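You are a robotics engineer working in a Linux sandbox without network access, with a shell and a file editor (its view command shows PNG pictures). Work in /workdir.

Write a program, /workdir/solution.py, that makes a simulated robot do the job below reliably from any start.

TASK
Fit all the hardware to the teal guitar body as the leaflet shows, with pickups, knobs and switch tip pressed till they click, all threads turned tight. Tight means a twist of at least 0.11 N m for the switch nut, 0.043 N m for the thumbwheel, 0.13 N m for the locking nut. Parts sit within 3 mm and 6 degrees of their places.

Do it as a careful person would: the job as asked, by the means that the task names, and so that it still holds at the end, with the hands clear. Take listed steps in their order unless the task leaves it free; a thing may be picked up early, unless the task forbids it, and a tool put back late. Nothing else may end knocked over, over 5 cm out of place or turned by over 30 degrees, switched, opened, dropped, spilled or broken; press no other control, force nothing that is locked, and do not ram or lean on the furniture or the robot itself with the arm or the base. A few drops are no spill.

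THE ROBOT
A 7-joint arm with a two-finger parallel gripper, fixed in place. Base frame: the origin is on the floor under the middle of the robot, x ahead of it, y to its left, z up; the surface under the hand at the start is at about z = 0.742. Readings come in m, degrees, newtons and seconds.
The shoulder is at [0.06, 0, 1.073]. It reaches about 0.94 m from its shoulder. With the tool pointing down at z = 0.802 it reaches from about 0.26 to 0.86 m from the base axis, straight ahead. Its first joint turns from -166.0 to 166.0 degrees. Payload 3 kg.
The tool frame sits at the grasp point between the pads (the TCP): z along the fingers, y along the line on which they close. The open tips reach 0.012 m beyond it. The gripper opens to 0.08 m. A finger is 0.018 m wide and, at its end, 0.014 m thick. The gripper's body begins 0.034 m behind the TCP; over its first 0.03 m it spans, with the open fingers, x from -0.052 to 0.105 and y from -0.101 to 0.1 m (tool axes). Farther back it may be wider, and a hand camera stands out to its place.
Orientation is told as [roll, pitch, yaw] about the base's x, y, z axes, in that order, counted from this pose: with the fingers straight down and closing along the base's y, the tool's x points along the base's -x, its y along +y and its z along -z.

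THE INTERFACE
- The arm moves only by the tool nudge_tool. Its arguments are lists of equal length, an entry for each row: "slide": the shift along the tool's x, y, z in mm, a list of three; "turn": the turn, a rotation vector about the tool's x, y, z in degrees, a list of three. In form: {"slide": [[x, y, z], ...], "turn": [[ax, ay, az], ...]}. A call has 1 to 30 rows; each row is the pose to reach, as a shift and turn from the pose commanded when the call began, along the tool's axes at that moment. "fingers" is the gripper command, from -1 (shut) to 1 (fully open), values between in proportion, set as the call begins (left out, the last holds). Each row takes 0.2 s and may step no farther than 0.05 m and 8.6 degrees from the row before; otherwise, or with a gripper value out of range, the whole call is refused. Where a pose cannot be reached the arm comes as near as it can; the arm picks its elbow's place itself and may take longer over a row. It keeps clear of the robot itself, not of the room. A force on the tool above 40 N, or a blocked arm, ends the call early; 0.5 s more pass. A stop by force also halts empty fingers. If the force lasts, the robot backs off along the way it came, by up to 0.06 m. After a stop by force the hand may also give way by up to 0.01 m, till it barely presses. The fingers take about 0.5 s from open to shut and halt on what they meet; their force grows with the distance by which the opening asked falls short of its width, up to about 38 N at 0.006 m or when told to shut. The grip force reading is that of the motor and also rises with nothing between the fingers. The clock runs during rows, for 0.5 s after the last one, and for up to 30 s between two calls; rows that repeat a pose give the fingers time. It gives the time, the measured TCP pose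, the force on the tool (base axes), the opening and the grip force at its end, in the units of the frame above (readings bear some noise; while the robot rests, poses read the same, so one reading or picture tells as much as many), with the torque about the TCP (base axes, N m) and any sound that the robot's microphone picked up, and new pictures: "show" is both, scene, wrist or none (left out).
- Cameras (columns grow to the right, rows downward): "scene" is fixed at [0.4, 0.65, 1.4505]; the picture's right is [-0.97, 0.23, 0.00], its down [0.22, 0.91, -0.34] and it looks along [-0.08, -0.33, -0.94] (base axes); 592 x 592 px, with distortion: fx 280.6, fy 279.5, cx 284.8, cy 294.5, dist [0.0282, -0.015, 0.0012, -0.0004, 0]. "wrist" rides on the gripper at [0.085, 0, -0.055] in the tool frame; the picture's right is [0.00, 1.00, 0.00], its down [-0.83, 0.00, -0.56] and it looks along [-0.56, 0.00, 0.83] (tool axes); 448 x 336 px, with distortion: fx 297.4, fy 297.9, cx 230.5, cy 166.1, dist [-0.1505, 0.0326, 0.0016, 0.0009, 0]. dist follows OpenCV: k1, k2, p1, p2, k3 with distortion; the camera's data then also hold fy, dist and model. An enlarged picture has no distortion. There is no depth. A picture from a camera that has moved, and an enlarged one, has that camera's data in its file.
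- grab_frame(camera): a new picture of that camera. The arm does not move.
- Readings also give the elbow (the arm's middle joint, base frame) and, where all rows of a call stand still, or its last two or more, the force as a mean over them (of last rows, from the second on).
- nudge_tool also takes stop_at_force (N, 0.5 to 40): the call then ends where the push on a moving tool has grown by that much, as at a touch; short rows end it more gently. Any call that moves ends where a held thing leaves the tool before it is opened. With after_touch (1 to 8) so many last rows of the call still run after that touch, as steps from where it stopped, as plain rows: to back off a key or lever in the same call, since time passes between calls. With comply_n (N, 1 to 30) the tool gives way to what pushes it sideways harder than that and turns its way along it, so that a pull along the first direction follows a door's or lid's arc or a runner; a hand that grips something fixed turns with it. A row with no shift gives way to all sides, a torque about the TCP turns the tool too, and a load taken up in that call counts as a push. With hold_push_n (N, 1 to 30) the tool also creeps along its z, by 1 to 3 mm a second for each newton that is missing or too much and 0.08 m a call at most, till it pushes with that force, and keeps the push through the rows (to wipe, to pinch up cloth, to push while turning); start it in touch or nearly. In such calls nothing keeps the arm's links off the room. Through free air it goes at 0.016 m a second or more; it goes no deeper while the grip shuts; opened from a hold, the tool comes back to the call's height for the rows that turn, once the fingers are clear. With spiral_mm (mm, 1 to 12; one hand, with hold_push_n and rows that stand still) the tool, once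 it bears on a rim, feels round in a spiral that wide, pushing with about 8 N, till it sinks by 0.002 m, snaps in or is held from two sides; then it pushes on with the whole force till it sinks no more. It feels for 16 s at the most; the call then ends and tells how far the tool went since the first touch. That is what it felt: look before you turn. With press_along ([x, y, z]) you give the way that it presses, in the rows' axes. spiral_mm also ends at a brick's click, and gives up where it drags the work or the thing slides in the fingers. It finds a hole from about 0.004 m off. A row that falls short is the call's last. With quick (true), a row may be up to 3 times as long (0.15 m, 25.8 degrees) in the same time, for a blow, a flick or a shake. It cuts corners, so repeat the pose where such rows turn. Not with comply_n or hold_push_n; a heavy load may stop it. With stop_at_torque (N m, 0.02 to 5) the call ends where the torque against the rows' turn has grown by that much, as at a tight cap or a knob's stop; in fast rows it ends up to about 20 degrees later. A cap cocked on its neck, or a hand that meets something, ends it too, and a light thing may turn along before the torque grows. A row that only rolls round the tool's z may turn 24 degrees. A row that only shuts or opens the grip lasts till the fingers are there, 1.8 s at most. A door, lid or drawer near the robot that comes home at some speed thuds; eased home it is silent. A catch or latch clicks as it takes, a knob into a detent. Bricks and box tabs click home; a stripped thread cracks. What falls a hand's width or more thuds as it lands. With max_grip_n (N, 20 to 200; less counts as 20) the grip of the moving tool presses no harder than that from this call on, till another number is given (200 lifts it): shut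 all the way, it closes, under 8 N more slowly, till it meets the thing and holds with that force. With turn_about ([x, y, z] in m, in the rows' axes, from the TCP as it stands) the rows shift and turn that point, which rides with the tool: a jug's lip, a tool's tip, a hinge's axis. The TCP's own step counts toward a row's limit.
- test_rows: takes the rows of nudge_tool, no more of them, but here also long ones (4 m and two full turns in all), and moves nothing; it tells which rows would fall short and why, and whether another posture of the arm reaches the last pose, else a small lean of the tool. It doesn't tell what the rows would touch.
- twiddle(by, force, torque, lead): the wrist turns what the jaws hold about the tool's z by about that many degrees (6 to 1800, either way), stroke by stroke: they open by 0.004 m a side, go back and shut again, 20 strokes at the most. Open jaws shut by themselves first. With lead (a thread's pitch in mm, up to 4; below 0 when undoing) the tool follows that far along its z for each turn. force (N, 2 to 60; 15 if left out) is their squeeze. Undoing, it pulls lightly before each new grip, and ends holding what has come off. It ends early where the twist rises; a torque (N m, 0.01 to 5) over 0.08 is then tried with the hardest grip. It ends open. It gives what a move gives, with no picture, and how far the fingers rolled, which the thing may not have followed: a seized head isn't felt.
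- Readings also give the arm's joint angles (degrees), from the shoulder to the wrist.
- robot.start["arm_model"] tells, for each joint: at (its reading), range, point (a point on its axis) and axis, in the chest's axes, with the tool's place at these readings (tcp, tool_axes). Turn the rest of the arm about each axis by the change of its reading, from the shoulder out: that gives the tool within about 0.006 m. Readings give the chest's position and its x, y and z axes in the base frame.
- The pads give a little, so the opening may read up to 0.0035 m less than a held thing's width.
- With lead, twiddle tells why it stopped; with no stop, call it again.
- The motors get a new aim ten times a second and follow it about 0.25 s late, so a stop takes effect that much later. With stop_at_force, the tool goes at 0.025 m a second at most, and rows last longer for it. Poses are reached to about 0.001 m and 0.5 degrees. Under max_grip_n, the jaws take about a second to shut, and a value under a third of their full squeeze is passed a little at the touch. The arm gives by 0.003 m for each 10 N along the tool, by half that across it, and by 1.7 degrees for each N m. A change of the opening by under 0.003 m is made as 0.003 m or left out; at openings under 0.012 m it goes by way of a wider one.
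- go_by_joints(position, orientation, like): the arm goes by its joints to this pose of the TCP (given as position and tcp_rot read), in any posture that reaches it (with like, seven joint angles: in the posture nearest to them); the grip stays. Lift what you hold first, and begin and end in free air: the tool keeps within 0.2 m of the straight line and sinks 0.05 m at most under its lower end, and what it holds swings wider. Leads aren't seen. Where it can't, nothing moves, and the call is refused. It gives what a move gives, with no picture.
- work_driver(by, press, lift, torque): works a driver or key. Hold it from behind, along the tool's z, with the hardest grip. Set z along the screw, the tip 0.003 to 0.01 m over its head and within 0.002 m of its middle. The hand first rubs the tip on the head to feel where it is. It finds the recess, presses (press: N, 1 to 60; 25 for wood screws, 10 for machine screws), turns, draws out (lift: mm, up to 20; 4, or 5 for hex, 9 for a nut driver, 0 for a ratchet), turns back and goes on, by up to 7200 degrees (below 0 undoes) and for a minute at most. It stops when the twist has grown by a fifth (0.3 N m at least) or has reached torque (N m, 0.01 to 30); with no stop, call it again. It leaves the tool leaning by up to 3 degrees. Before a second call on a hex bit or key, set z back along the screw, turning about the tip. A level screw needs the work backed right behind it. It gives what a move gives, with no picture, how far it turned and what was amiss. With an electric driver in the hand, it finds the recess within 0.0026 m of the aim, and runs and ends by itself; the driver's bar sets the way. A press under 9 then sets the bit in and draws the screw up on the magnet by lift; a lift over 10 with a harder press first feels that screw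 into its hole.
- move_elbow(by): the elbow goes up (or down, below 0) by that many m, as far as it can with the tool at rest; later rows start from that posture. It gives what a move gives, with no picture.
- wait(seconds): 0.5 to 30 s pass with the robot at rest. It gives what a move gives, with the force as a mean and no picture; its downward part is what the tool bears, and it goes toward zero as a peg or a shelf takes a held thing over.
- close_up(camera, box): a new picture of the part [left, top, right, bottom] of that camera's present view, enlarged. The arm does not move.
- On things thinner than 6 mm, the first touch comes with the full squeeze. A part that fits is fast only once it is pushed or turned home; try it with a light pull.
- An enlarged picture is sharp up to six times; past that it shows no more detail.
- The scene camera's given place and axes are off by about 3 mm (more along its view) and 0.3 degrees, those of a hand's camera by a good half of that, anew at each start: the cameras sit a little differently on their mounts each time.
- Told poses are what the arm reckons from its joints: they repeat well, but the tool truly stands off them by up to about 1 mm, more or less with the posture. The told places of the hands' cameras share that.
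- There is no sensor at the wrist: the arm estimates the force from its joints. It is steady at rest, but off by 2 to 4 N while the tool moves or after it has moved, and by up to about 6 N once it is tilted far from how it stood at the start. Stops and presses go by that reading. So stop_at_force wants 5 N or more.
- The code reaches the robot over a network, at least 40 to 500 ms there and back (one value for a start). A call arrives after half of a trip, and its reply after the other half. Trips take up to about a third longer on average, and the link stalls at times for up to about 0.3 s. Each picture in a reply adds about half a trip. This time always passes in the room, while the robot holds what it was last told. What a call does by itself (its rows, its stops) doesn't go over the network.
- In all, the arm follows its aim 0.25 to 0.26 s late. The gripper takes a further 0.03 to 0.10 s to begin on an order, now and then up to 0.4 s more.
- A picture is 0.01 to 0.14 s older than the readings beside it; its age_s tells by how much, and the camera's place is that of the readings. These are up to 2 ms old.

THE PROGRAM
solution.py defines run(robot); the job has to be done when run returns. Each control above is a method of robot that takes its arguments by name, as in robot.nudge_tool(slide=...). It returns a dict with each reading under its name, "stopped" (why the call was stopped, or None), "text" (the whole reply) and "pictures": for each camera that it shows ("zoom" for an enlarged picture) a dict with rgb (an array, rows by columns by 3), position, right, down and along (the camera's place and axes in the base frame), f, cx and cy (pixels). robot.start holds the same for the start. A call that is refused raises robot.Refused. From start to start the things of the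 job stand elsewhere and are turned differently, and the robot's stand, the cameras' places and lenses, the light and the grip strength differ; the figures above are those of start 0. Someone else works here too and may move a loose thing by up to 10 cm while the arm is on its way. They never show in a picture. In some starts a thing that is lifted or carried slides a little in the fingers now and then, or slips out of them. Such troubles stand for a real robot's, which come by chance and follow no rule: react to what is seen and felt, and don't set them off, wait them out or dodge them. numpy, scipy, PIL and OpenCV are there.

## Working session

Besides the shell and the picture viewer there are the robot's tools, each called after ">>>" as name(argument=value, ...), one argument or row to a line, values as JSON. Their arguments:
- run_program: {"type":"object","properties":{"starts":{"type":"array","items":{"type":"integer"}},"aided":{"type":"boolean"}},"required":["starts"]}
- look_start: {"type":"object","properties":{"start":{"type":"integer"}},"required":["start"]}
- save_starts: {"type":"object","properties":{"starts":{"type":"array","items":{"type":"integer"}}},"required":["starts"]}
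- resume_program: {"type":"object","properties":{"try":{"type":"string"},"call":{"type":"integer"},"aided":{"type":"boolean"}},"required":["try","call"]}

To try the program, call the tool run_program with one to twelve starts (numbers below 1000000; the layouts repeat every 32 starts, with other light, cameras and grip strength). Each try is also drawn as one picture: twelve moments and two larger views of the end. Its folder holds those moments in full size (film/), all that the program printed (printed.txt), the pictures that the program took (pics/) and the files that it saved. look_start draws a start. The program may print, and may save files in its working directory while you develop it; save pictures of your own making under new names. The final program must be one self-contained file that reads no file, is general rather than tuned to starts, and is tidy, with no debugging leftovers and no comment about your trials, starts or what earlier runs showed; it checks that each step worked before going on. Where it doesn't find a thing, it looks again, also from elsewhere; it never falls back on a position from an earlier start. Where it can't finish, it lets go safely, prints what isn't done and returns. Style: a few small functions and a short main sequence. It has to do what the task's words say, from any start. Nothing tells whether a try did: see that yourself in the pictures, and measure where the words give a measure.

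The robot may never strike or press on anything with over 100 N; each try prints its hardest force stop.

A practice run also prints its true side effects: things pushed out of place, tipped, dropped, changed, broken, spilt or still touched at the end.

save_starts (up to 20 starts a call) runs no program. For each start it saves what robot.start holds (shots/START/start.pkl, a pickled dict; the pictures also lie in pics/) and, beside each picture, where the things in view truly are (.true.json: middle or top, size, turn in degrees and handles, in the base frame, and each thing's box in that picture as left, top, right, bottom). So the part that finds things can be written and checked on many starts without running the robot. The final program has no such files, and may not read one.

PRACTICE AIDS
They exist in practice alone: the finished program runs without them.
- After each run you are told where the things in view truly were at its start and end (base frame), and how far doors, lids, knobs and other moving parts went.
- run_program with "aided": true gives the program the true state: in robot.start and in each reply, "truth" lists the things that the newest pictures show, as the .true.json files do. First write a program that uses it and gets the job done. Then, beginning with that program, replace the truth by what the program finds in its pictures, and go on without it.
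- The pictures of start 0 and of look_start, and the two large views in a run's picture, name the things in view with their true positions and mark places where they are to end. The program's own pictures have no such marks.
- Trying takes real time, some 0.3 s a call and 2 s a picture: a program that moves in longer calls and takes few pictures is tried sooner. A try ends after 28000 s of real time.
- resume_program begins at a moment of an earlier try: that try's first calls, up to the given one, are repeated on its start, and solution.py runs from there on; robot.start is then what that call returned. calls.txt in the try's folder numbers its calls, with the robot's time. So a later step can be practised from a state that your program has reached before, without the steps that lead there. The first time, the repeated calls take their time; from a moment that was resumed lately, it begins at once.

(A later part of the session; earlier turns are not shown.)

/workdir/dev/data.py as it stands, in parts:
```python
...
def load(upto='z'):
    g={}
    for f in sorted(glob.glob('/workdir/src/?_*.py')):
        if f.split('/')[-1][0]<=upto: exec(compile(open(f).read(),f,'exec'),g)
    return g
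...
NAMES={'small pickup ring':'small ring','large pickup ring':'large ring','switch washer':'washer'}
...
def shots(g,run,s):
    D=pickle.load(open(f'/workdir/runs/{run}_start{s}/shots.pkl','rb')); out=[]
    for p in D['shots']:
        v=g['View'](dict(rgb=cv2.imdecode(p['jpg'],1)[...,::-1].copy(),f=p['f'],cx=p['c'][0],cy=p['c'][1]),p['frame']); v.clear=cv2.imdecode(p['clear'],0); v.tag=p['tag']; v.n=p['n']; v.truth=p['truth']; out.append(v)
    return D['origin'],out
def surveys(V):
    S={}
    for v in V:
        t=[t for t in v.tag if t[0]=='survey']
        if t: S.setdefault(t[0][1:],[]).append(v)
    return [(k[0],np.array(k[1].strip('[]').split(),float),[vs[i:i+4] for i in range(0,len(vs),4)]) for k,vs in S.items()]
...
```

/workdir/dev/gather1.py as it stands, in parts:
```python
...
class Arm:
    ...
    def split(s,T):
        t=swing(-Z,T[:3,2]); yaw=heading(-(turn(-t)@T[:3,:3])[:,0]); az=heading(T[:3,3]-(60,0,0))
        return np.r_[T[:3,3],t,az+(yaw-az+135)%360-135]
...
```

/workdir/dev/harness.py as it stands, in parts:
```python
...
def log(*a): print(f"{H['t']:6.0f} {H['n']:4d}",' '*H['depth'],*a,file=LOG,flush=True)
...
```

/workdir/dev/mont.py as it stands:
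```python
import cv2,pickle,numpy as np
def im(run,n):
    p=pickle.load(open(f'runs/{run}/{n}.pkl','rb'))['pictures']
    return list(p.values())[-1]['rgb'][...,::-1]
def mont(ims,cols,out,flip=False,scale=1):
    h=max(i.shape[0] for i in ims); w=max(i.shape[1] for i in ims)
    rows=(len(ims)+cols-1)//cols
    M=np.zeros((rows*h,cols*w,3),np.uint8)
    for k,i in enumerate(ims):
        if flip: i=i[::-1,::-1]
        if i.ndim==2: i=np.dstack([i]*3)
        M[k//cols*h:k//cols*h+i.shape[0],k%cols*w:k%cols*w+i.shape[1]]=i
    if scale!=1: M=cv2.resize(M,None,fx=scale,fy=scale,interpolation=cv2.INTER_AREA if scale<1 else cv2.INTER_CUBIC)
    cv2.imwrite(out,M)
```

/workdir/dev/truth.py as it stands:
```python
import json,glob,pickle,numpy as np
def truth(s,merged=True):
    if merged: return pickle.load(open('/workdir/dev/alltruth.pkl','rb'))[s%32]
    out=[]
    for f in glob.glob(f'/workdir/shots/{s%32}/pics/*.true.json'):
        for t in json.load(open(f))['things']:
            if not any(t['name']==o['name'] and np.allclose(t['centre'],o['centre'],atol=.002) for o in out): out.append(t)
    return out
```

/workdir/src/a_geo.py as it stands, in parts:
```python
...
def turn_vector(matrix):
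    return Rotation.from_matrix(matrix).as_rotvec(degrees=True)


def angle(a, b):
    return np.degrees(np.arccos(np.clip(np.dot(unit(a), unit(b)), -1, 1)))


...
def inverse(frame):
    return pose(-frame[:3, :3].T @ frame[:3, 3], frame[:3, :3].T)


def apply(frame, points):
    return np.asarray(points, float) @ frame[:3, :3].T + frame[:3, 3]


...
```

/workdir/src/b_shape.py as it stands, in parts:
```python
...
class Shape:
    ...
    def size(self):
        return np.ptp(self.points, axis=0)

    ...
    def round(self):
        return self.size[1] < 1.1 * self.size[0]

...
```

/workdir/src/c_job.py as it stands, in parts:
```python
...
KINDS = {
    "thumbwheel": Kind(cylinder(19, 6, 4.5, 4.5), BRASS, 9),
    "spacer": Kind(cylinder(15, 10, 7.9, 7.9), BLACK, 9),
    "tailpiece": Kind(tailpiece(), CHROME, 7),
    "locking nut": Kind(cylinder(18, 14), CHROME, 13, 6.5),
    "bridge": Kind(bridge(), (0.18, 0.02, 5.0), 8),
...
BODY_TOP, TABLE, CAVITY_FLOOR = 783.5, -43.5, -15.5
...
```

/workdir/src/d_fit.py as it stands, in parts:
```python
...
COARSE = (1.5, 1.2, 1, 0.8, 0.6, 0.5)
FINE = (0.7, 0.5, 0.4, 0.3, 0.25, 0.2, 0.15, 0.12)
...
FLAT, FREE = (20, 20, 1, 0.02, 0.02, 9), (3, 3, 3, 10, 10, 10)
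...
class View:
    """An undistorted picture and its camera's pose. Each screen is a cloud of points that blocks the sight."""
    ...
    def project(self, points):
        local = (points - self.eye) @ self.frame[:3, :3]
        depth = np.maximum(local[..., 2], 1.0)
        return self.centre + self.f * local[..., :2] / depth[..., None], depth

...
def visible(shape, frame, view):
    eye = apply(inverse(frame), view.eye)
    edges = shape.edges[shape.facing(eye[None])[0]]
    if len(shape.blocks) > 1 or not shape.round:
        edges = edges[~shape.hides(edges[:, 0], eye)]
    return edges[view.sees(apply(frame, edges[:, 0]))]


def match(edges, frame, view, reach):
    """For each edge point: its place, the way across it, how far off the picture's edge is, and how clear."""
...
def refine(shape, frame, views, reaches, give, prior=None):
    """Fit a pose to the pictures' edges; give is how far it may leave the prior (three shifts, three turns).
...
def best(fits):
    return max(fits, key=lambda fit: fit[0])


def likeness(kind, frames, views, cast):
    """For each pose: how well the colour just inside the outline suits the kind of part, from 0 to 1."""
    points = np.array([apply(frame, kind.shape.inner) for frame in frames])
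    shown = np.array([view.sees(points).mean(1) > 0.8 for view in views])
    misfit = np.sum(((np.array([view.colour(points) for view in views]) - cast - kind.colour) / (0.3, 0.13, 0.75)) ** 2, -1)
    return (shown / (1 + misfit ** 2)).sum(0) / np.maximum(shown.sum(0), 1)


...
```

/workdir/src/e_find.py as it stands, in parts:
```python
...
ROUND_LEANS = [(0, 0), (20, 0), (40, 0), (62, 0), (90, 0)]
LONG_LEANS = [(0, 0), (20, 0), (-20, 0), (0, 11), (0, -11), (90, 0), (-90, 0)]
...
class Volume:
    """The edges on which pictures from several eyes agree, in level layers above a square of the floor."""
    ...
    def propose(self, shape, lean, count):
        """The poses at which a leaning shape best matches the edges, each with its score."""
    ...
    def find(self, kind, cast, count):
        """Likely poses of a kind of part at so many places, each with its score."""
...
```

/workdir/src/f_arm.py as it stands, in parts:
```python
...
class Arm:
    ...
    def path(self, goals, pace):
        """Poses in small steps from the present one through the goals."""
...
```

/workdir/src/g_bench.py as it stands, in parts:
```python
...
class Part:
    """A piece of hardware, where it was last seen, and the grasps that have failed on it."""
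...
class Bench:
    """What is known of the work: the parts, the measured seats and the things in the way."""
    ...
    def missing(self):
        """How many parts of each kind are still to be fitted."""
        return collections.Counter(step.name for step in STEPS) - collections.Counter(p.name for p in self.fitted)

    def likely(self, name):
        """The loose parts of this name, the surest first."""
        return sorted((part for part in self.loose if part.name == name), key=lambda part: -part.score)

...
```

View /workdir/v/a.png

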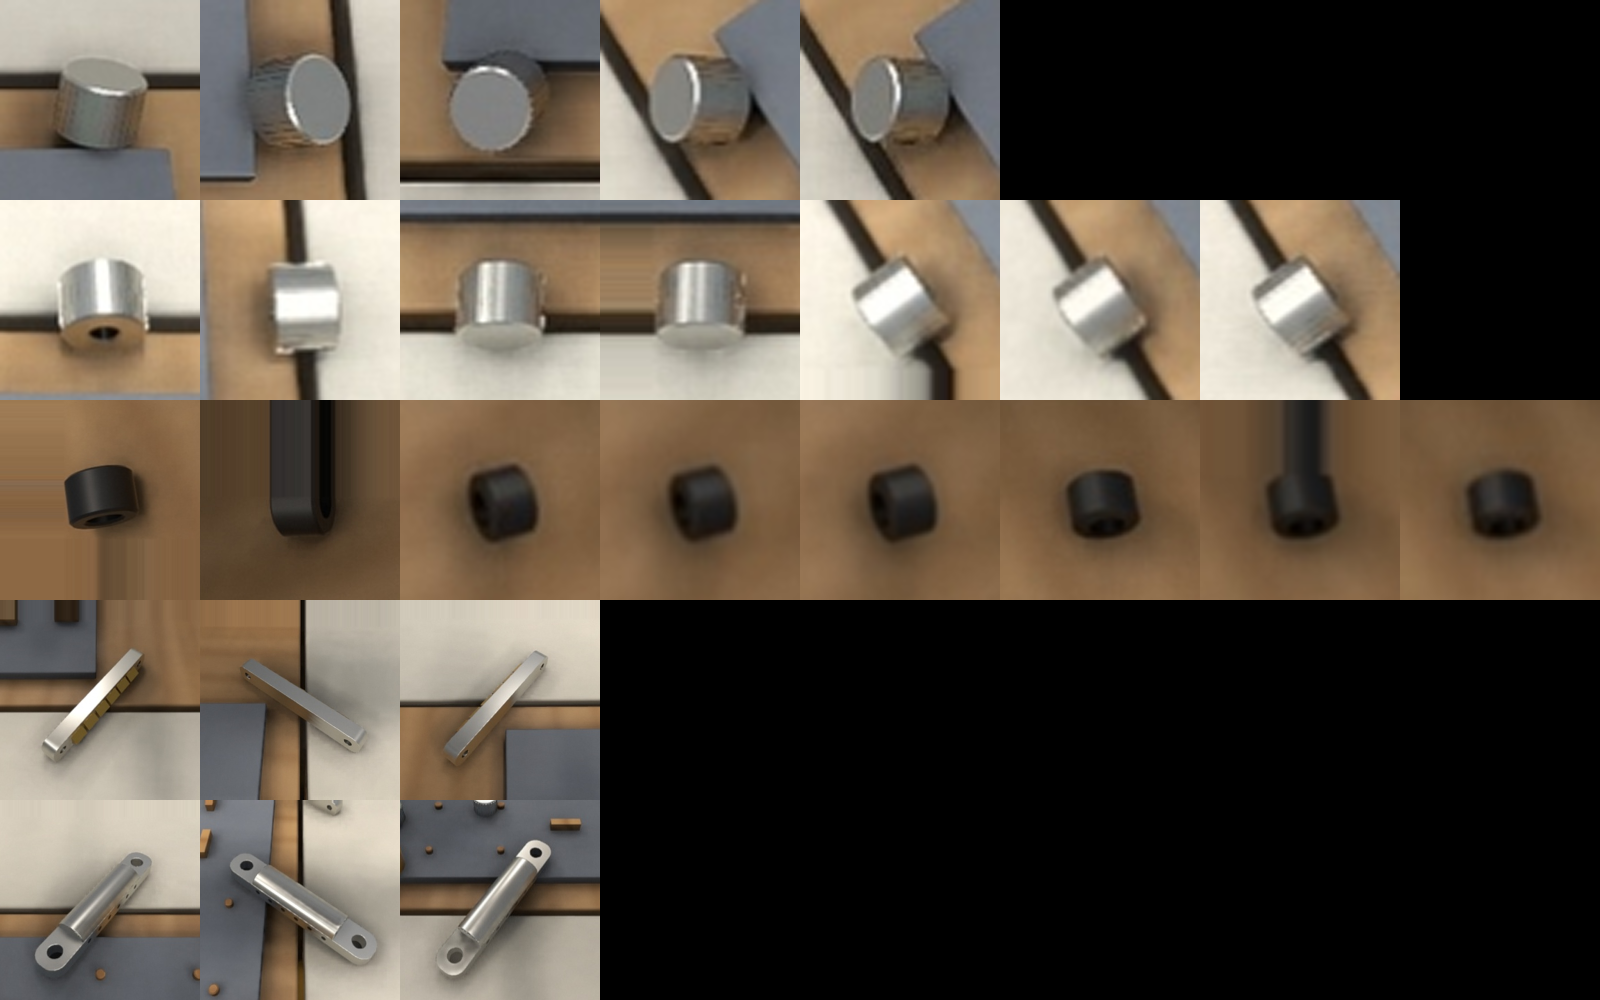

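```bash
cd /workdir/dev; cat > t34.py <<'E'
from data import *
g=load(); globals().update(g)
def go(s,name,p,n0,n1):
    o,V=shots(g,'022',s); kind=KINDS[name]; cast=pickle.load(open(f'/workdir/runs/022_start{s}/shots.pkl','rb'))['looks'][0]['cast']
    for n,c,G in surveys(V):
        if not n0<=n<=n1: continue
        vol=Volume(G,c,160,TABLE); views=sum(G,[]); print('--',s,name,n,c)
        for lean in ROUND_LEANS if kind.shape.round else LONG_LEANS:
            for k,(sc,f) in enumerate(list(vol.propose(kind.shape,lean,60))):
                if np.linalg.norm(f[:2,3]-p[:2])<8: print('  ',lean,k,round(sc,2),f[:3,3].round(),likeness(kind,[f],views,cast))
        print('  find',[(round(a,2),f[:3,3].round().tolist(),round(angle(f[:3,2],Z))) for a,f in vol.find(kind,cast,3)])
go(11,'locking nut',np.array((369,-137,-33)),0,20); go(26,'locking nut',np.array((379.5,-89.5,-33)),0,20); go(94,'spacer',np.array((310,263.5,-33)),255,280); go(94,'bridge',np.array((379,155,-33)),25,40)
E
python3 t34.py
```

```text
-- 11 locking nut 12 [320. -55.]
   (0, 0) 7 0.3 [ 372. -138.  -34.] [0.99]
   (20, 0) 5 0.39 [ 370. -138.  -34.] [1.]
   (40, 0) 6 0.41 [ 368. -138.  -33.] [0.99]
   (62, 0) 15 0.29 [ 374. -138.  -28.] [1.]
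   (90, 0) 5 0.27 [ 371. -138.  -30.] [0.98]
  find [(np.float64(0.61), [282.0, 18.0, -30.0], 0), (np.float64(0.36), [321.0, -69.0, -31.0], 24), (np.float64(0.25), [318.0, -67.0, -22.0], 2)]
-- 26 locking nut 11 [320. -55.]
   (0, 0) 9 0.22 [380. -90. -36.] [1.]
   (20, 0) 9 0.21 [382. -86. -34.] [0.99]
   (40, 0) 15 0.2 [382. -86. -33.] [0.99]
   (90, 0) 16 0.24 [380. -90. -35.] [1.]
  find [(np.float64(0.35), [320.0, -69.0, -32.0], 23), (np.float64(0.34), [308.0, -26.0, -35.0], 5), (np.float64(0.27), [333.0, 54.0, -33.0], 20)]
-- 94 spacer 262 [302. 231.]
   (0, 0) 0 0.42 [310. 264. -38.] [0.88]
   (20, 0) 0 0.41 [310. 262. -36.] [0.82]
   (40, 0) 0 0.39 [311. 264. -35.] [0.82]
   (62, 0) 0 0.38 [312. 264. -35.] [0.7]
   (90, 0) 0 0.42 [310. 262. -36.] [0.68]
  find [(np.float64(0.34), [310.0, 264.0, -39.0], 32), (np.float64(0.18), [270.0, 132.0, -36.0], 89), (np.float64(0.17), [315.0, 86.0, -35.0], 95)]
-- 94 bridge 31 [320. 165.]
   (0, 0) 1 0.25 [376. 156. -37.] [0.87]
   (20, 0) 2 0.18 [376. 156. -35.] [0.86]
   (-20, 0) 1 0.18 [378. 153. -35.] [0.9]
   (0, 11) 3 0.19 [378. 153. -29.] [0.95]
   (0, -11) 2 0.19 [378. 156. -29.] [0.92]
   (90, 0) 1 0.18 [381. 156. -34.] [0.97]
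   (-90, 0) 2 0.18 [378. 153. -37.] [0.95]
  find [(np.float64(0.34), [378.0, 153.0, -40.0], 101), (np.float64(0.17), [379.0, 35.0, -32.0], 30), (np.float64(0.06), [389.0, 27.0, -26.0], 8)]
```

```bash
cd /workdir/dev; cat > bs.py <<'E'
# survey benchmark: bs.py K N  (share K of N)
from data import *
import time,types,re
g=load(); globals().update(g)
def cases():
    return [(f.split('/')[3][:3],int(f.split('start')[1].split('/')[0])) for f in sorted(glob.glob('/workdir/runs/02[02]_start*/shots.pkl'))]
def case(run,s):
    fn=f'/tmp/sv_{run}_{s}.pkl'
    try: return pickle.load(open(fn,'rb'))
    except Exception: pass
    D=pickle.load(open(f'/workdir/runs/{run}_start{s}/shots.pkl','rb')); o=D['origin']; sh=[p for p in D['shots'] if p['tag'] and p['tag'][0][0]=='survey']; T={}
    for p in sh:
        for t in (p['truth']['things'] if isinstance(p['truth'],dict) else p['truth']):
            n=NAMES.get(t['name'],t['name'])
            if n in KINDS and 'centre' in t:
                c=apply(inverse(o),np.array(t['centre'])*1000)
                if not any(k[0]==n and np.linalg.norm(v[0]-c)<5 for k,v in T.items()): T[n,len(T)]=(c,t.get('tilt'))
    out=dict(shots=[{k:p[k] for k in ('jpg','f','c','frame','clear','tag')} for p in sh],truth=[(k[0],*v) for k,v in T.items()],cast=D['looks'][0]['cast'],start=D['start'])
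    pickle.dump(out,open(fn,'wb')); return out
def views(C):
    V=[]
    for p in C['shots']:
        v=View(dict(rgb=cv2.imdecode(p['jpg'],1)[...,::-1].copy(),f=p['f'],cx=p['c'][0],cy=p['c'][1]),p['frame']); v.clear=cv2.imdecode(p['clear'],0); v.tag=p['tag']; V.append(v)
    return surveys(V)
if __name__=='__main__':
  for run,s in cases()[int(sys.argv[1])::int(sys.argv[2])]:
    C=case(run,s); b=Bench(types.SimpleNamespace(start=C['start'])); b.cast=C['cast']; t=time.time(); g['map_boards']=lambda *a:None
    for n,c,G in views(C):
        g['photograph']=lambda *a,G=G:G; g['survey'](b,c)
    out=[]; used=[]
    for n,c,tilt in C['truth']:
        L=b.likely(n); k=next((k for k,p in enumerate(L) if np.linalg.norm(p.frame[:3,3]-c)<7),None)
        if k is None: out.append(f'MISS {n}{c.round().astype(int)}t{tilt}'); continue
        p=L[k]; used.append(p); dt=abs(min(p.tilt,180-p.tilt)-min(tilt,180-tilt))
        if k>=b.missing()[n] or p.score<.36 or dt>25: out.append(f'{n} #{k} {p.score:.2f} t{p.tilt:.0f}/{tilt}')
    ph=sorted((p for p in b.loose if p not in used),key=lambda p:-p.score)[:2]
    print(run,s,f'{time.time()-t:.0f}s n{len(C["truth"])}',*out,'| ph',*[f'{p.name} {p.score:.2f}' for p in ph],sep='; ',flush=True)
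E
cat > two.sh <<'E'
export OMP_NUM_THREADS=1 OPENBLAS_NUM_THREADS=1
python3 $1 0 2 $2 > /tmp/o1 2>&1 & python3 $1 1 2 $2 > /tmp/o2 2>&1; wait; cat /tmp/o1 /tmp/o2
E
time bash two.sh bs.py
```

```text
020; 15; 25s n17; spacer #1 0.34 t4/90; | ph; tone knob 0.66; volume knob 0.49
020; 22; 25s n16; | ph; tone knob 0.66; tone knob 0.64
020; 31; 26s n19; | ph; bridge pickup 0.35; large ring 0.33
020; 44; 26s n16; MISS bridge[285 117 -30]t90; | ph; tone knob 0.72; tone knob 0.71
020; 55; 27s n19; | ph; large ring 0.33; large ring 0.28
020; 62; 27s n17; | ph; tone knob 0.60; volume knob 0.47
022; 10; 23s n17; | ph; tone knob 0.68; volume knob 0.43
022; 16; 25s n16; | ph; tone knob 0.73; tone knob 0.70
022; 19; 26s n16; | ph; tone knob 0.71; tone knob 0.69
022; 24; 28s n19; MISS locking nut[378  14 -34]t87; volume knob #1 0.34 t1/0; | ph; bridge pickup 0.33; large ring 0.31
022; 49; 29s n18; | ph; tone knob 0.73; large ring 0.32
022; 91; 29s n16; MISS locking nut[382  16 -35]t130; | ph; tone knob 0.71; tone knob 0.70
020; 17; 25s n19; | ph; bridge pickup 0.35; large ring 0.34
020; 3; 26s n19; | ph; bridge pickup 0.35; bridge pickup 0.33
020; 37; 24s n18; bridge #0 0.36 t11/8; | ph; tone knob 0.61; large ring 0.34
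020; 53; 26s n18; | ph; tone knob 0.71; bridge pickup 0.36
020; 59; 27s n19; MISS locking nut[382  18 -34]t130; | ph; bridge pickup 0.35; large ring 0.30
020; 8; 28s n17; | ph; tone knob 0.67; volume knob 0.56
022; 11; 23s n18; MISS locking nut[ 369 -137  -33]t35; | ph; tone knob 0.70; bridge pickup 0.33
022; 18; 25s n16; | ph; tone knob 0.71; tone knob 0.68
022; 20; 27s n18; MISS locking nut[ 369 -138  -33]t28; | ph; tone knob 0.71; large ring 0.32
022; 26; 29s n16; switch tip #0 0.36 t90/90; MISS locking nut[380 -89 -34]t87; | ph; tone knob 0.65; tone knob 0.64
022; 54; 29s n18; MISS bridge[283 220 -37]t0; switch tip #0 0.30 t88/90; | ph; tone knob 0.62; bridge pickup 0.33
022; 94; 29s n19; bridge #0 0.34 t101/90; | ph; bridge pickup 0.33; small ring 0.32
real	5m19.055s
user	10m25.640s
sys	0m1.996s
```

```bash
cd /workdir/dev; cat > bi.py <<'E'
# inspection data set
from data import *
import time,types,re,os
g=load(); globals().update(g)
def dataset():
    out=[]
    for f in sorted(glob.glob('/workdir/runs/019_start*/shots.pkl')+glob.glob('/workdir/runs/02[0-9]_start*/shots.pkl')):
        key=f.split('/')[3]; fn=f'/tmp/in_{key}.pkl'
        if not os.path.exists(fn):
            D=pickle.load(open(f,'rb')); L=[]
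            for l in D.get('looks') or []:
                sh=[p for p in D['shots'] if l['n']<=p['n']<=l.get('end',-1) and any(t[0]=='inspect' and t[1]==l['n'] for t in p['tag'])]
                if len(sh)<2: continue
                T=[(NAMES.get(t['name'],t['name']),apply(inverse(D['origin']),np.array(t['centre'])*1000),t.get('tilt')) for p in sh for t in (p['truth']['things'] if isinstance(p['truth'],dict) else p['truth']) if 'centre' in t]
                true=[t for t in T if t[0]==l['name'] and np.linalg.norm(t[1]-l['guess'][:3,3])<14]
                L.append(dict(l,key=key,shots=[{k:p[k] for k in ('jpg','f','c','frame','clear')} for p in sh],true=true[-1] if true else None,fin=any(t[0]=='finish' for t in sh[0]['tag'])))
            pickle.dump(L,open(fn,'wb'))
        out+=pickle.load(open(fn,'rb'))
    return out
def vw(l):
    V=[]
    for p in l['shots']:
        v=View(dict(rgb=cv2.imdecode(p['jpg'],1)[...,::-1].copy(),f=p['f'],cx=p['c'][0],cy=p['c'][1]),p['frame']); v.clear=cv2.imdecode(p['clear'],0); V.append(v)
    return V
def label(l):
    if l['true'] is not None:
        t=angle(l['frame'][:3,2],Z); tt=l['true'][2]
        return 'real' if l['ok'] and np.linalg.norm(l['true'][1]-l['frame'][:3,3])<3.5 and abs(min(t,180-t)-min(tt,180-tt))<12 else 'lost'
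    return 'real' if l['after']>.4 else 'fake'
E
cat > t35.py <<'E'
from bi import *
D=dataset(); print(len(D),collections.Counter(map(label,D)))
for l in D:
    if label(l)=='lost': print(l['key'],l['n'],l['name'],l['ok'],round(l['after'],2),l['guess'][:3,3].round(),round(angle(l['guess'][:3,2],Z)),'true',l['true'][1].round(),l['true'][2])
def parts(l,reach):
    sh=KINDS[l['name']].shape; W=[];A=[]
    for v in vw(l):
        e=visible(sh,l['frame'],v)
        if len(e)<8: continue
        W+=list(match(e,l['frame'],v,reach)[3]); A+=list(np.abs(e[:,1]).argmax(1))
    return np.array(W),np.array(A)
R=collections.defaultdict(lambda:collections.defaultdict(list))
for l in D:
    lb=label(l); kind=KINDS[l['name']]
    if kind.shape.round and (l['after']>.5): continue
    if lb=='lost' and not (l['name']=='tailpiece' and l['after']>.3): continue
    if lb=='lost': lb='real'
    lk=likeness(kind,[l['frame']],vw(l),l['cast'])[0]**.3; row=[]
    for reach in (.15,.3):
        W,A=parts(l,reach)
        if not len(W): row+=[0,0]; continue
        m=np.array([W[A==k].mean() if (A==k).any() else 0 for k in range(3)]); n=np.bincount(A,minlength=3)**.3*(np.bincount(A,minlength=3)>8)
        row+=[W.mean()*lk,np.exp(n@np.log(m+.01)/max(n.sum(),1e-9))*lk]
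    R[l['name']][lb].append(row)
for n in R:
    a=np.array(R[n]['real']).reshape(-1,4); b=np.array(R[n]['fake']).reshape(-1,4)
    if len(a): print(f'{n:14s}',len(a),len(b),'real min',a.min(0),'fake max',b.max(0) if len(b) else '')
E
python3 t35.py
```

```text
1268 Counter({'real': 1143, 'fake': 122, 'lost': 3})
022_start94 285 spacer False 0.19 [310. 265. -41.] 17 true [310. 264. -35.] 90
022_start94 569 tailpiece False 0.33 [380.  35. -29.] 11 true [380.  35. -29.] 7
022_start94 855 bridge False 0.29 [378. 153. -40.] 102 true [379. 155. -36.] 90
bridge         61 12 real min [0.23 0.25 0.27 0.29] fake max [0.27 0.14 0.29 0.16]
thumbwheel     57 0 real min [0.15 0.16 0.26 0.27] fake max 
spacer         22 75 real min [0.2  0.2  0.4  0.43] fake max [0.12 0.12 0.18 0.17]
tailpiece      101 2 real min [0.15 0.13 0.15 0.13] fake max [0.05 0.04 0.05 0.04]
locking nut    123 17 real min [0.17 0.17 0.31 0.33] fake max [0.08 0.07 0.13 0.1 ]
bridge pickup  67 0 real min [0.33 0.32 0.41 0.36] fake max 
neck pickup    85 9 real min [0.12 0.1  0.18 0.17] fake max [0.14 0.12 0.17 0.13]
large ring     49 6 real min [0.27 0.22 0.32 0.26] fake max [0.15 0.12 0.15 0.12]
small ring     49 0 real min [0.24 0.19 0.34 0.26] fake max 
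washer         23 0 real min [0.23 0.24 0.41 0.42] fake max 
switch nut     22 0 real min [0.24 0.24 0.41 0.41] fake max 
switch tip     50 0 real min [0.18 0.18 0.34 0.35] fake max 
volume knob    57 0 real min [0.12 0.12 0.23 0.23] fake max 
```

```bash
cd /workdir/dev; cat > t36.py <<'E'
from bi import *
D=dataset(); rec=[]; m0=match
def mm(e,f,v,r):
    o=m0(e,f,v,r); rec.append((r,o[3],np.abs(e[:,1]).argmax(1),id(v))); return o
g['match']=mm
R=collections.defaultdict(lambda:collections.defaultdict(list))
for l in D:
    lb=label(l); kind=KINDS[l['name']]
    if l['after']>.52: continue
    if lb=='lost' and l['name']!='tailpiece': continue
    if lb=='lost': lb='real'
    V=vw(l); lk=likeness(kind,[l['frame']],V,l['cast'])[0]**.3; row=[]; rec.clear(); refine(kind.shape,l['frame'],V,FINE,FREE)
    for reach in (.12,.25):
        rr=[r for r in rec if r[0]==reach]
        if not rr: row+=[0,0]; continue
        W=np.concatenate([r[1] for r in rr]); A=np.concatenate([r[2] for r in rr])
        m=np.array([W[A==k].mean() if (A==k).any() else 0 for k in range(3)]); n=np.bincount(A,minlength=3)**.3*(np.bincount(A,minlength=3)>8)
        row+=[W.mean()*lk,np.exp(n@np.log(m+.01)/max(n.sum(),1e-9))*lk]
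    R[l['name']][lb].append(row)
for n in R:
    a=np.array(R[n]['real']).reshape(-1,4); b=np.array(R[n]['fake']).reshape(-1,4)
    if len(a): print(f'{n:14s}',len(a),len(b),'real min',a.min(0),'2nd',np.sort(a,0)[min(1,len(a)-1)],'fake max',b.max(0) if len(b) else '')
    elif len(b): print(n,'fake',b.max(0))
E
python3 t36.py
```

```text
bridge         17 12 real min [0.43 0.38 0.43 0.37] 2nd [0.44 0.41 0.44 0.41] fake max [0.32 0.17 0.33 0.17]
thumbwheel     66 0 real min [0.32 0.3  0.38 0.38] 2nd [0.37 0.33 0.43 0.41] fake max 
spacer         43 75 real min [0.44 0.38 0.51 0.41] 2nd [0.46 0.48 0.52 0.55] fake max [0.19 0.19 0.21 0.21]
tailpiece      65 2 real min [0.2  0.2  0.19 0.18] 2nd [0.39 0.38 0.39 0.38] fake max [0.19 0.1  0.19 0.09]
locking nut    123 17 real min [0.29 0.28 0.37 0.37] 2nd [0.33 0.29 0.4  0.38] fake max [0.12 0.11 0.15 0.13]
neck pickup    53 9 real min [0.38 0.39 0.4  0.41] 2nd [0.46 0.39 0.46 0.41] fake max [0.38 0.32 0.36 0.32]
washer         24 0 real min [0.36 0.37 0.46 0.47] 2nd [0.36 0.37 0.46 0.47] fake max 
switch nut     30 0 real min [0.4  0.37 0.49 0.45] 2nd [0.42 0.37 0.5  0.46] fake max 
switch tip     62 0 real min [0.31 0.25 0.41 0.39] 2nd [0.32 0.25 0.42 0.42] fake max 
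volume knob    79 0 real min [0.37 0.38 0.4  0.41] 2nd [0.38 0.39 0.42 0.42] fake max 
tone knob fake [0.   0.01 0.   0.01]
large ring fake [0.26 0.21 0.26 0.16]
```

```bash
cd /workdir/dev; cat > t37.py <<'E'
from bi import *
D=[l for l in dataset() if label(l)=='lost' or label(l)=='fake' and l['after']>.28 and l['name']=='neck pickup']; ims=[]; rng=np.random.default_rng(0)
for l in D:
    kind=KINDS[l['name']]; sh=kind.shape; V=vw(l); print('--',l['key'],l['name'],l['frame'][:3,3].round(1),turn_vector(l['frame'][:3,:3]).round(),l['after'],[v.eye.round().tolist() for v in V])
    fl=max(Part(l['name'],l['guess'],1).lowest-11,TABLE); vol=Volume([[v] for v in V],l['guess'][:2,3],sh.size[1]/2+25,fl)
    print('find',[(round(a,2),f[:3,3].round(1).tolist(),round(angle(f[:3,2],Z))) for a,f in vol.find(kind,l['cast'],2)])
    fits=[]
    for lean in ROUND_LEANS if sh.round else LONG_LEANS:
        for sc,f in list(vol.propose(sh,lean,1)):
            s1,f1=refine(sh,f,V,COARSE,FREE); s2,f2=refine(sh,f1,V,FINE,FREE); fits.append((s2,f2)); print('  ',lean,round(sc,2),f[:3,3].round(),likeness(kind,[f],V,l['cast']),'->',round(s1,2),round(s2,2),f2[:3,3].round(1),round(angle(f2[:3,2],Z)))
    s,f=best(fits); row=[]
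    for fr in (l['frame'],f):
      for v in V[:3]:
        I=v.rgb[...,::-1].copy()
        for p in v.project(apply(fr,visible(sh,fr,v)[::2,0]))[0]: cv2.circle(I,(int(p[0]*8+.5),int(p[1]*8+.5)),7,(0,0,255),-1,cv2.LINE_AA,3)
        row.append(cv2.resize(I,(330,250)))
    ims.append(np.hstack((row+[row[0]*0]*2)[:6]))
cv2.imwrite('/workdir/v/a.png',np.vstack(ims[:5]))
E
python3 t37.py | cut -c1-190 | head -64
```

```text
-- 020_start17 neck pickup [-278.1  -51.2   -8.8] [ 73. -73.  66.] 0.30758920265410195 [[-278.0, -143.0, 132.0], [-187.0, -51.0, 132.0], [-357.0, -5.0, 132.0]]
find [(np.float64(0.32), [-285.7, -18.7, -18.6], 25), (np.float64(0.32), [-279.9, -44.5, -8.9], 90)]
   (0, 0) 0.17 [-284.  -80.  -23.] [0.9] -> 0.26 0.29 [-285.1  -80.8  -23. ] 5
   (20, 0) 0.19 [-292.  -80.  -19.] [0.93] -> 0.28 0.22 [-292.4  -79.2  -19.7] 22
   (-20, 0) 0.17 [-279.  -15.  -19.] [0.94] -> 0.24 0.25 [-278.9  -13.9  -17.7] 23
   (0, 11) 0.15 [-287.  -80.  -17.] [0.99] -> 0.17 0.11 [-285.6  -79.6  -18.8] 7
   (0, -11) 0.16 [-284.  -75.  -14.] [0.86] -> 0.27 0.2 [-283.2  -74.9  -15. ] 14
   (90, 0) 0.27 [-297.  -70.  -13.] [0.86] -> 0.32 0.29 [-296.9  -70.4  -15.1] 92
   (-90, 0) 0.26 [-287.  -17.  -21.] [0.97] -> 0.21 0.15 [-287.8  -17.6  -21.5] 94
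-- 020_start17 neck pickup [-138.2  -16.    15.7] [ 72. -73.  67.] 0.3165678213862823 [[-137.0, -108.0, 156.0], [-47.0, -16.0, 156.0], [-203.0, 48.0, 156.0]]
find [(np.float64(0.3), [-193.4, -3.7, 17.8], 88), (np.float64(0.16), [-142.2, -14.2, 3.9], 88)]
   (0, 0) 0.12 [-134.  -12.    4.] [0.42] -> 0.12 0.12 [-134.4  -10.1    2.6] 10
   (20, 0) 0.11 [-139.  -12.    6.] [0.47] -> 0.13 0.12 [-139.4   -9.9    7. ] 19
   (-20, 0) 0.1 [-152.   -2.    6.] [0.84] -> 0.11 0.08 [-151.5   -1.6    6.7] 17
   (0, 11) 0.11 [-144.   -2.   15.] [0.71] -> 0.09 0.06 [-144.7   -2.9   14.4] 10
   (0, -11) 0.12 [-129.  -12.   10.] [0.57] -> 0.1 0.07 [-129.9  -12.7   13.1] 15
   (90, 0) 0.19 [-139.  -14.    6.] [0.71] -> 0.16 0.14 [-141.6  -11.7    4.6] 86
   (-90, 0) 0.2 [-142.  -14.    4.] [0.74] -> 0.18 0.15 [-142.2  -13.9    4.3] 90
-- 020_start17 neck pickup [-281.8   -7.1   -6.5] [-70.  72.  69.] 0.31428827470413956 [[-346.0, 58.0, 135.0], [-190.0, -7.0, 134.0], [-282.0, -99.0, 134.0]]
find [(np.float64(0.33), [-284.3, -13.6, -20.1], 94), (np.float64(0.19), [-252.0, -23.7, -15.0], 87)]
   (0, 0) 0.2 [-295.   -5.  -21.] [0.92] -> 0.29 0.22 [-294.8   -5.8  -21.6] 7
   (20, 0) 0.18 [-285.  -13.  -16.] [0.91] -> 0.25 0.23 [-286.   -13.   -17.4] 13
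   (-20, 0) 0.15 [-285.  -13.  -16.] [0.9] -> 0.12 0.08 [-286.5  -13.2  -16.8] 21
   (0, 11) 0.15 [-295.   -8.  -14.] [0.95] -> 0.1 0.06 [-295.3   -8.8  -13.2] 12
   (0, -11) 0.13 [-298.  -18.  -12.] [0.95] -> 0.11 0.07 [-297.9  -18.1  -11. ] 17
   (90, 0) 0.27 [-283.  -15.  -19.] [0.88] -> 0.32 0.3 [-284.6  -13.6  -19.2] 86
   (-90, 0) 0.3 [-285.  -15.  -19.] [0.93] -> 0.35 0.33 [-284.6  -13.5  -19.2] 94
-- 020_start17 neck pickup [  73.7 -121.3   26.7] [-64.  64.  73.] 0.2938648342584686 [[-6.0, -75.0, 167.0], [28.0, -200.0, 167.0], [153.0, -76.0, 168.0]]
find [(np.float64(0.3), [74.9, -101.7, 29.9], 92)]
   (0, 0) 0.14 [  75. -102.   27.] [1.] -> 0.28 0.29 [  74.2 -102.8   22.6] 5
   (20, 0) 0.14 [  73. -105.   29.] [1.] -> 0.18 0.17 [  73.9 -101.4   27.1] 2
   (0, 11) 0.13 [  70. -102.   23.] [1.] -> 0.23 0.27 [  74.  -101.7   24.2] 0
   (0, -11) 0.12 [  78. -102.   23.] [1.] -> 0.23 0.16 [  76.2 -103.    23.6] 8
   (90, 0) 0.16 [  75. -102.   27.] [0.99] -> 0.3 0.29 [  74.7 -101.2   32.4] 93
   (-90, 0) 0.15 [  55. -140.   17.] [0.33] -> 0.29 0.27 [  56.7 -140.4   14.9] 86
-- 020_start3 neck pickup [-399.6  169.7  -32. ] [ 5. -6. 79.] 0.3849189215975805 [[-292.0, 112.0, 117.0], [-385.0, 19.0, 116.0]]
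find [(np.float64(0.44), [-399.5, 169.0, -31.3], 7)]
   (0, 0) 0.11 [-391.   66.  -28.] [0.] -> 0.14 0.13 [-391.5   62.3  -23.9] 1
   (90, 0) 0.14 [-389.   81.  -23.] [0.23] -> 0.3 0.2 [-387.3   81.8  -20.9] 93
   (-90, 0) 0.14 [-389.   84.  -26.] [0.23] -> 0.18 0.16 [-387.4   82.5  -21.5] 87
-- 022_start94 spacer [309.6 264.6 -40.7] [17.  4. 10.] 0.1890132999612887 [[251.0, 204.0, 89.0], [367.0, 166.0, 64.0], [389.0, 284.0, 89.0]]
find [(np.float64(0.32), [310.0, 263.2, -36.4], 36)]
   (0, 0) 0.36 [310. 262. -36.] [0.83] -> 0.27 0.12 [309.2 263.1 -37.6] 17
   (20, 0) 0.37 [310. 262. -36.] [0.83] -> 0.35 0.18 [309.7 263.7 -37.4] 36
   (40, 0) 0.39 [310. 263. -35.] [0.86] -> 0.36 0.19 [309.9 263.6 -37.3] 36
   (62, 0) 0.35 [311. 265. -35.] [0.92] -> 0.24 0.11 [309.9 264.6 -36.4] 65
   (90, 0) 0.34 [310. 262. -36.] [0.83] -> 0.28 0.15 [309.5 263.7 -37.3] 84
-- 022_start94 tailpiece [380.   35.2 -29.4] [ 9.  7. 54.] 0.3326032116110352 [[285.0, 34.0, 119.0], [379.0, -59.0, 119.0], [474.0, 36.0, 119.0]]
find [(np.float64(0.35), [379.9, 34.9, -27.8], 16), (np.float64(0.21), [362.4, 47.8, -31.0], 15)]
   (0, 0) 0.28 [380.  35. -26.] [0.99] -> 0.35 0.28 [380.1  34.9 -27.5] 6
   (20, 0) 0.31 [380.  35. -26.] [0.99] -> 0.35 0.25 [379.8  34.8 -28.2] 18
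   (-20, 0) 0.29 [380.  35. -28.] [1.] -> 0.34 0.35 [379.4  34.7 -30.4] 10
   (0, 11) 0.24 [380.  35. -26.] [0.99] -> 0.33 0.29 [380.   34.8 -29.5] 19
   (0, -11) 0.24 [380.  37. -19.] [0.99] -> 0.23 0.17 [380.9  37.6 -21.6] 9
   (90, 0) 0.27 [365.  47. -30.] [0.98] -> 0.2 0.15 [363.9  47.1 -29.2] 90
   (-90, 0) 0.29 [377.  32. -30.] [1.] -> 0.19 0.21 [378.1  33.2 -31.9] 101
-- 022_start94 bridge [378.3 153.  -40. ] [ 47. -94.  37.] 0.29164643253615696 [[470.0, 154.0, 106.0], [379.0, 61.0, 106.0], [286.0, 153.0, 106.0]]
find [(np.float64(0.37), [377.4, 153.2, -37.3], 97), (np.float64(0.18), [367.0, 110.7, -32.4], 1)]
   (0, 0) 0.19 [377. 155. -34.] [0.85] -> 0.17 0.12 [377.5 155.2 -36.5] 8
   (20, 0) 0.16 [377. 155. -35.] [0.86] -> 0.22 0.17 [378.8 154.2 -35.3] 22
   (-20, 0) 0.16 [377. 155. -35.] [0.84] -> 0.24 0.2 [378.  153.5 -36.6] 25
   (0, 11) 0.16 [367. 110. -29.] [0.67] -> 0.14 0.14 [366.5 109.5 -30.6] 14
   (0, -11) 0.18 [372. 112. -29.] [0.81] -> 0.15 0.09 [372.4 114.2 -27.8] 23
   (90, 0) 0.17 [377. 157. -37.] [0.72] -> 0.51 0.48 [379.1 155.8 -36.8] 89
```

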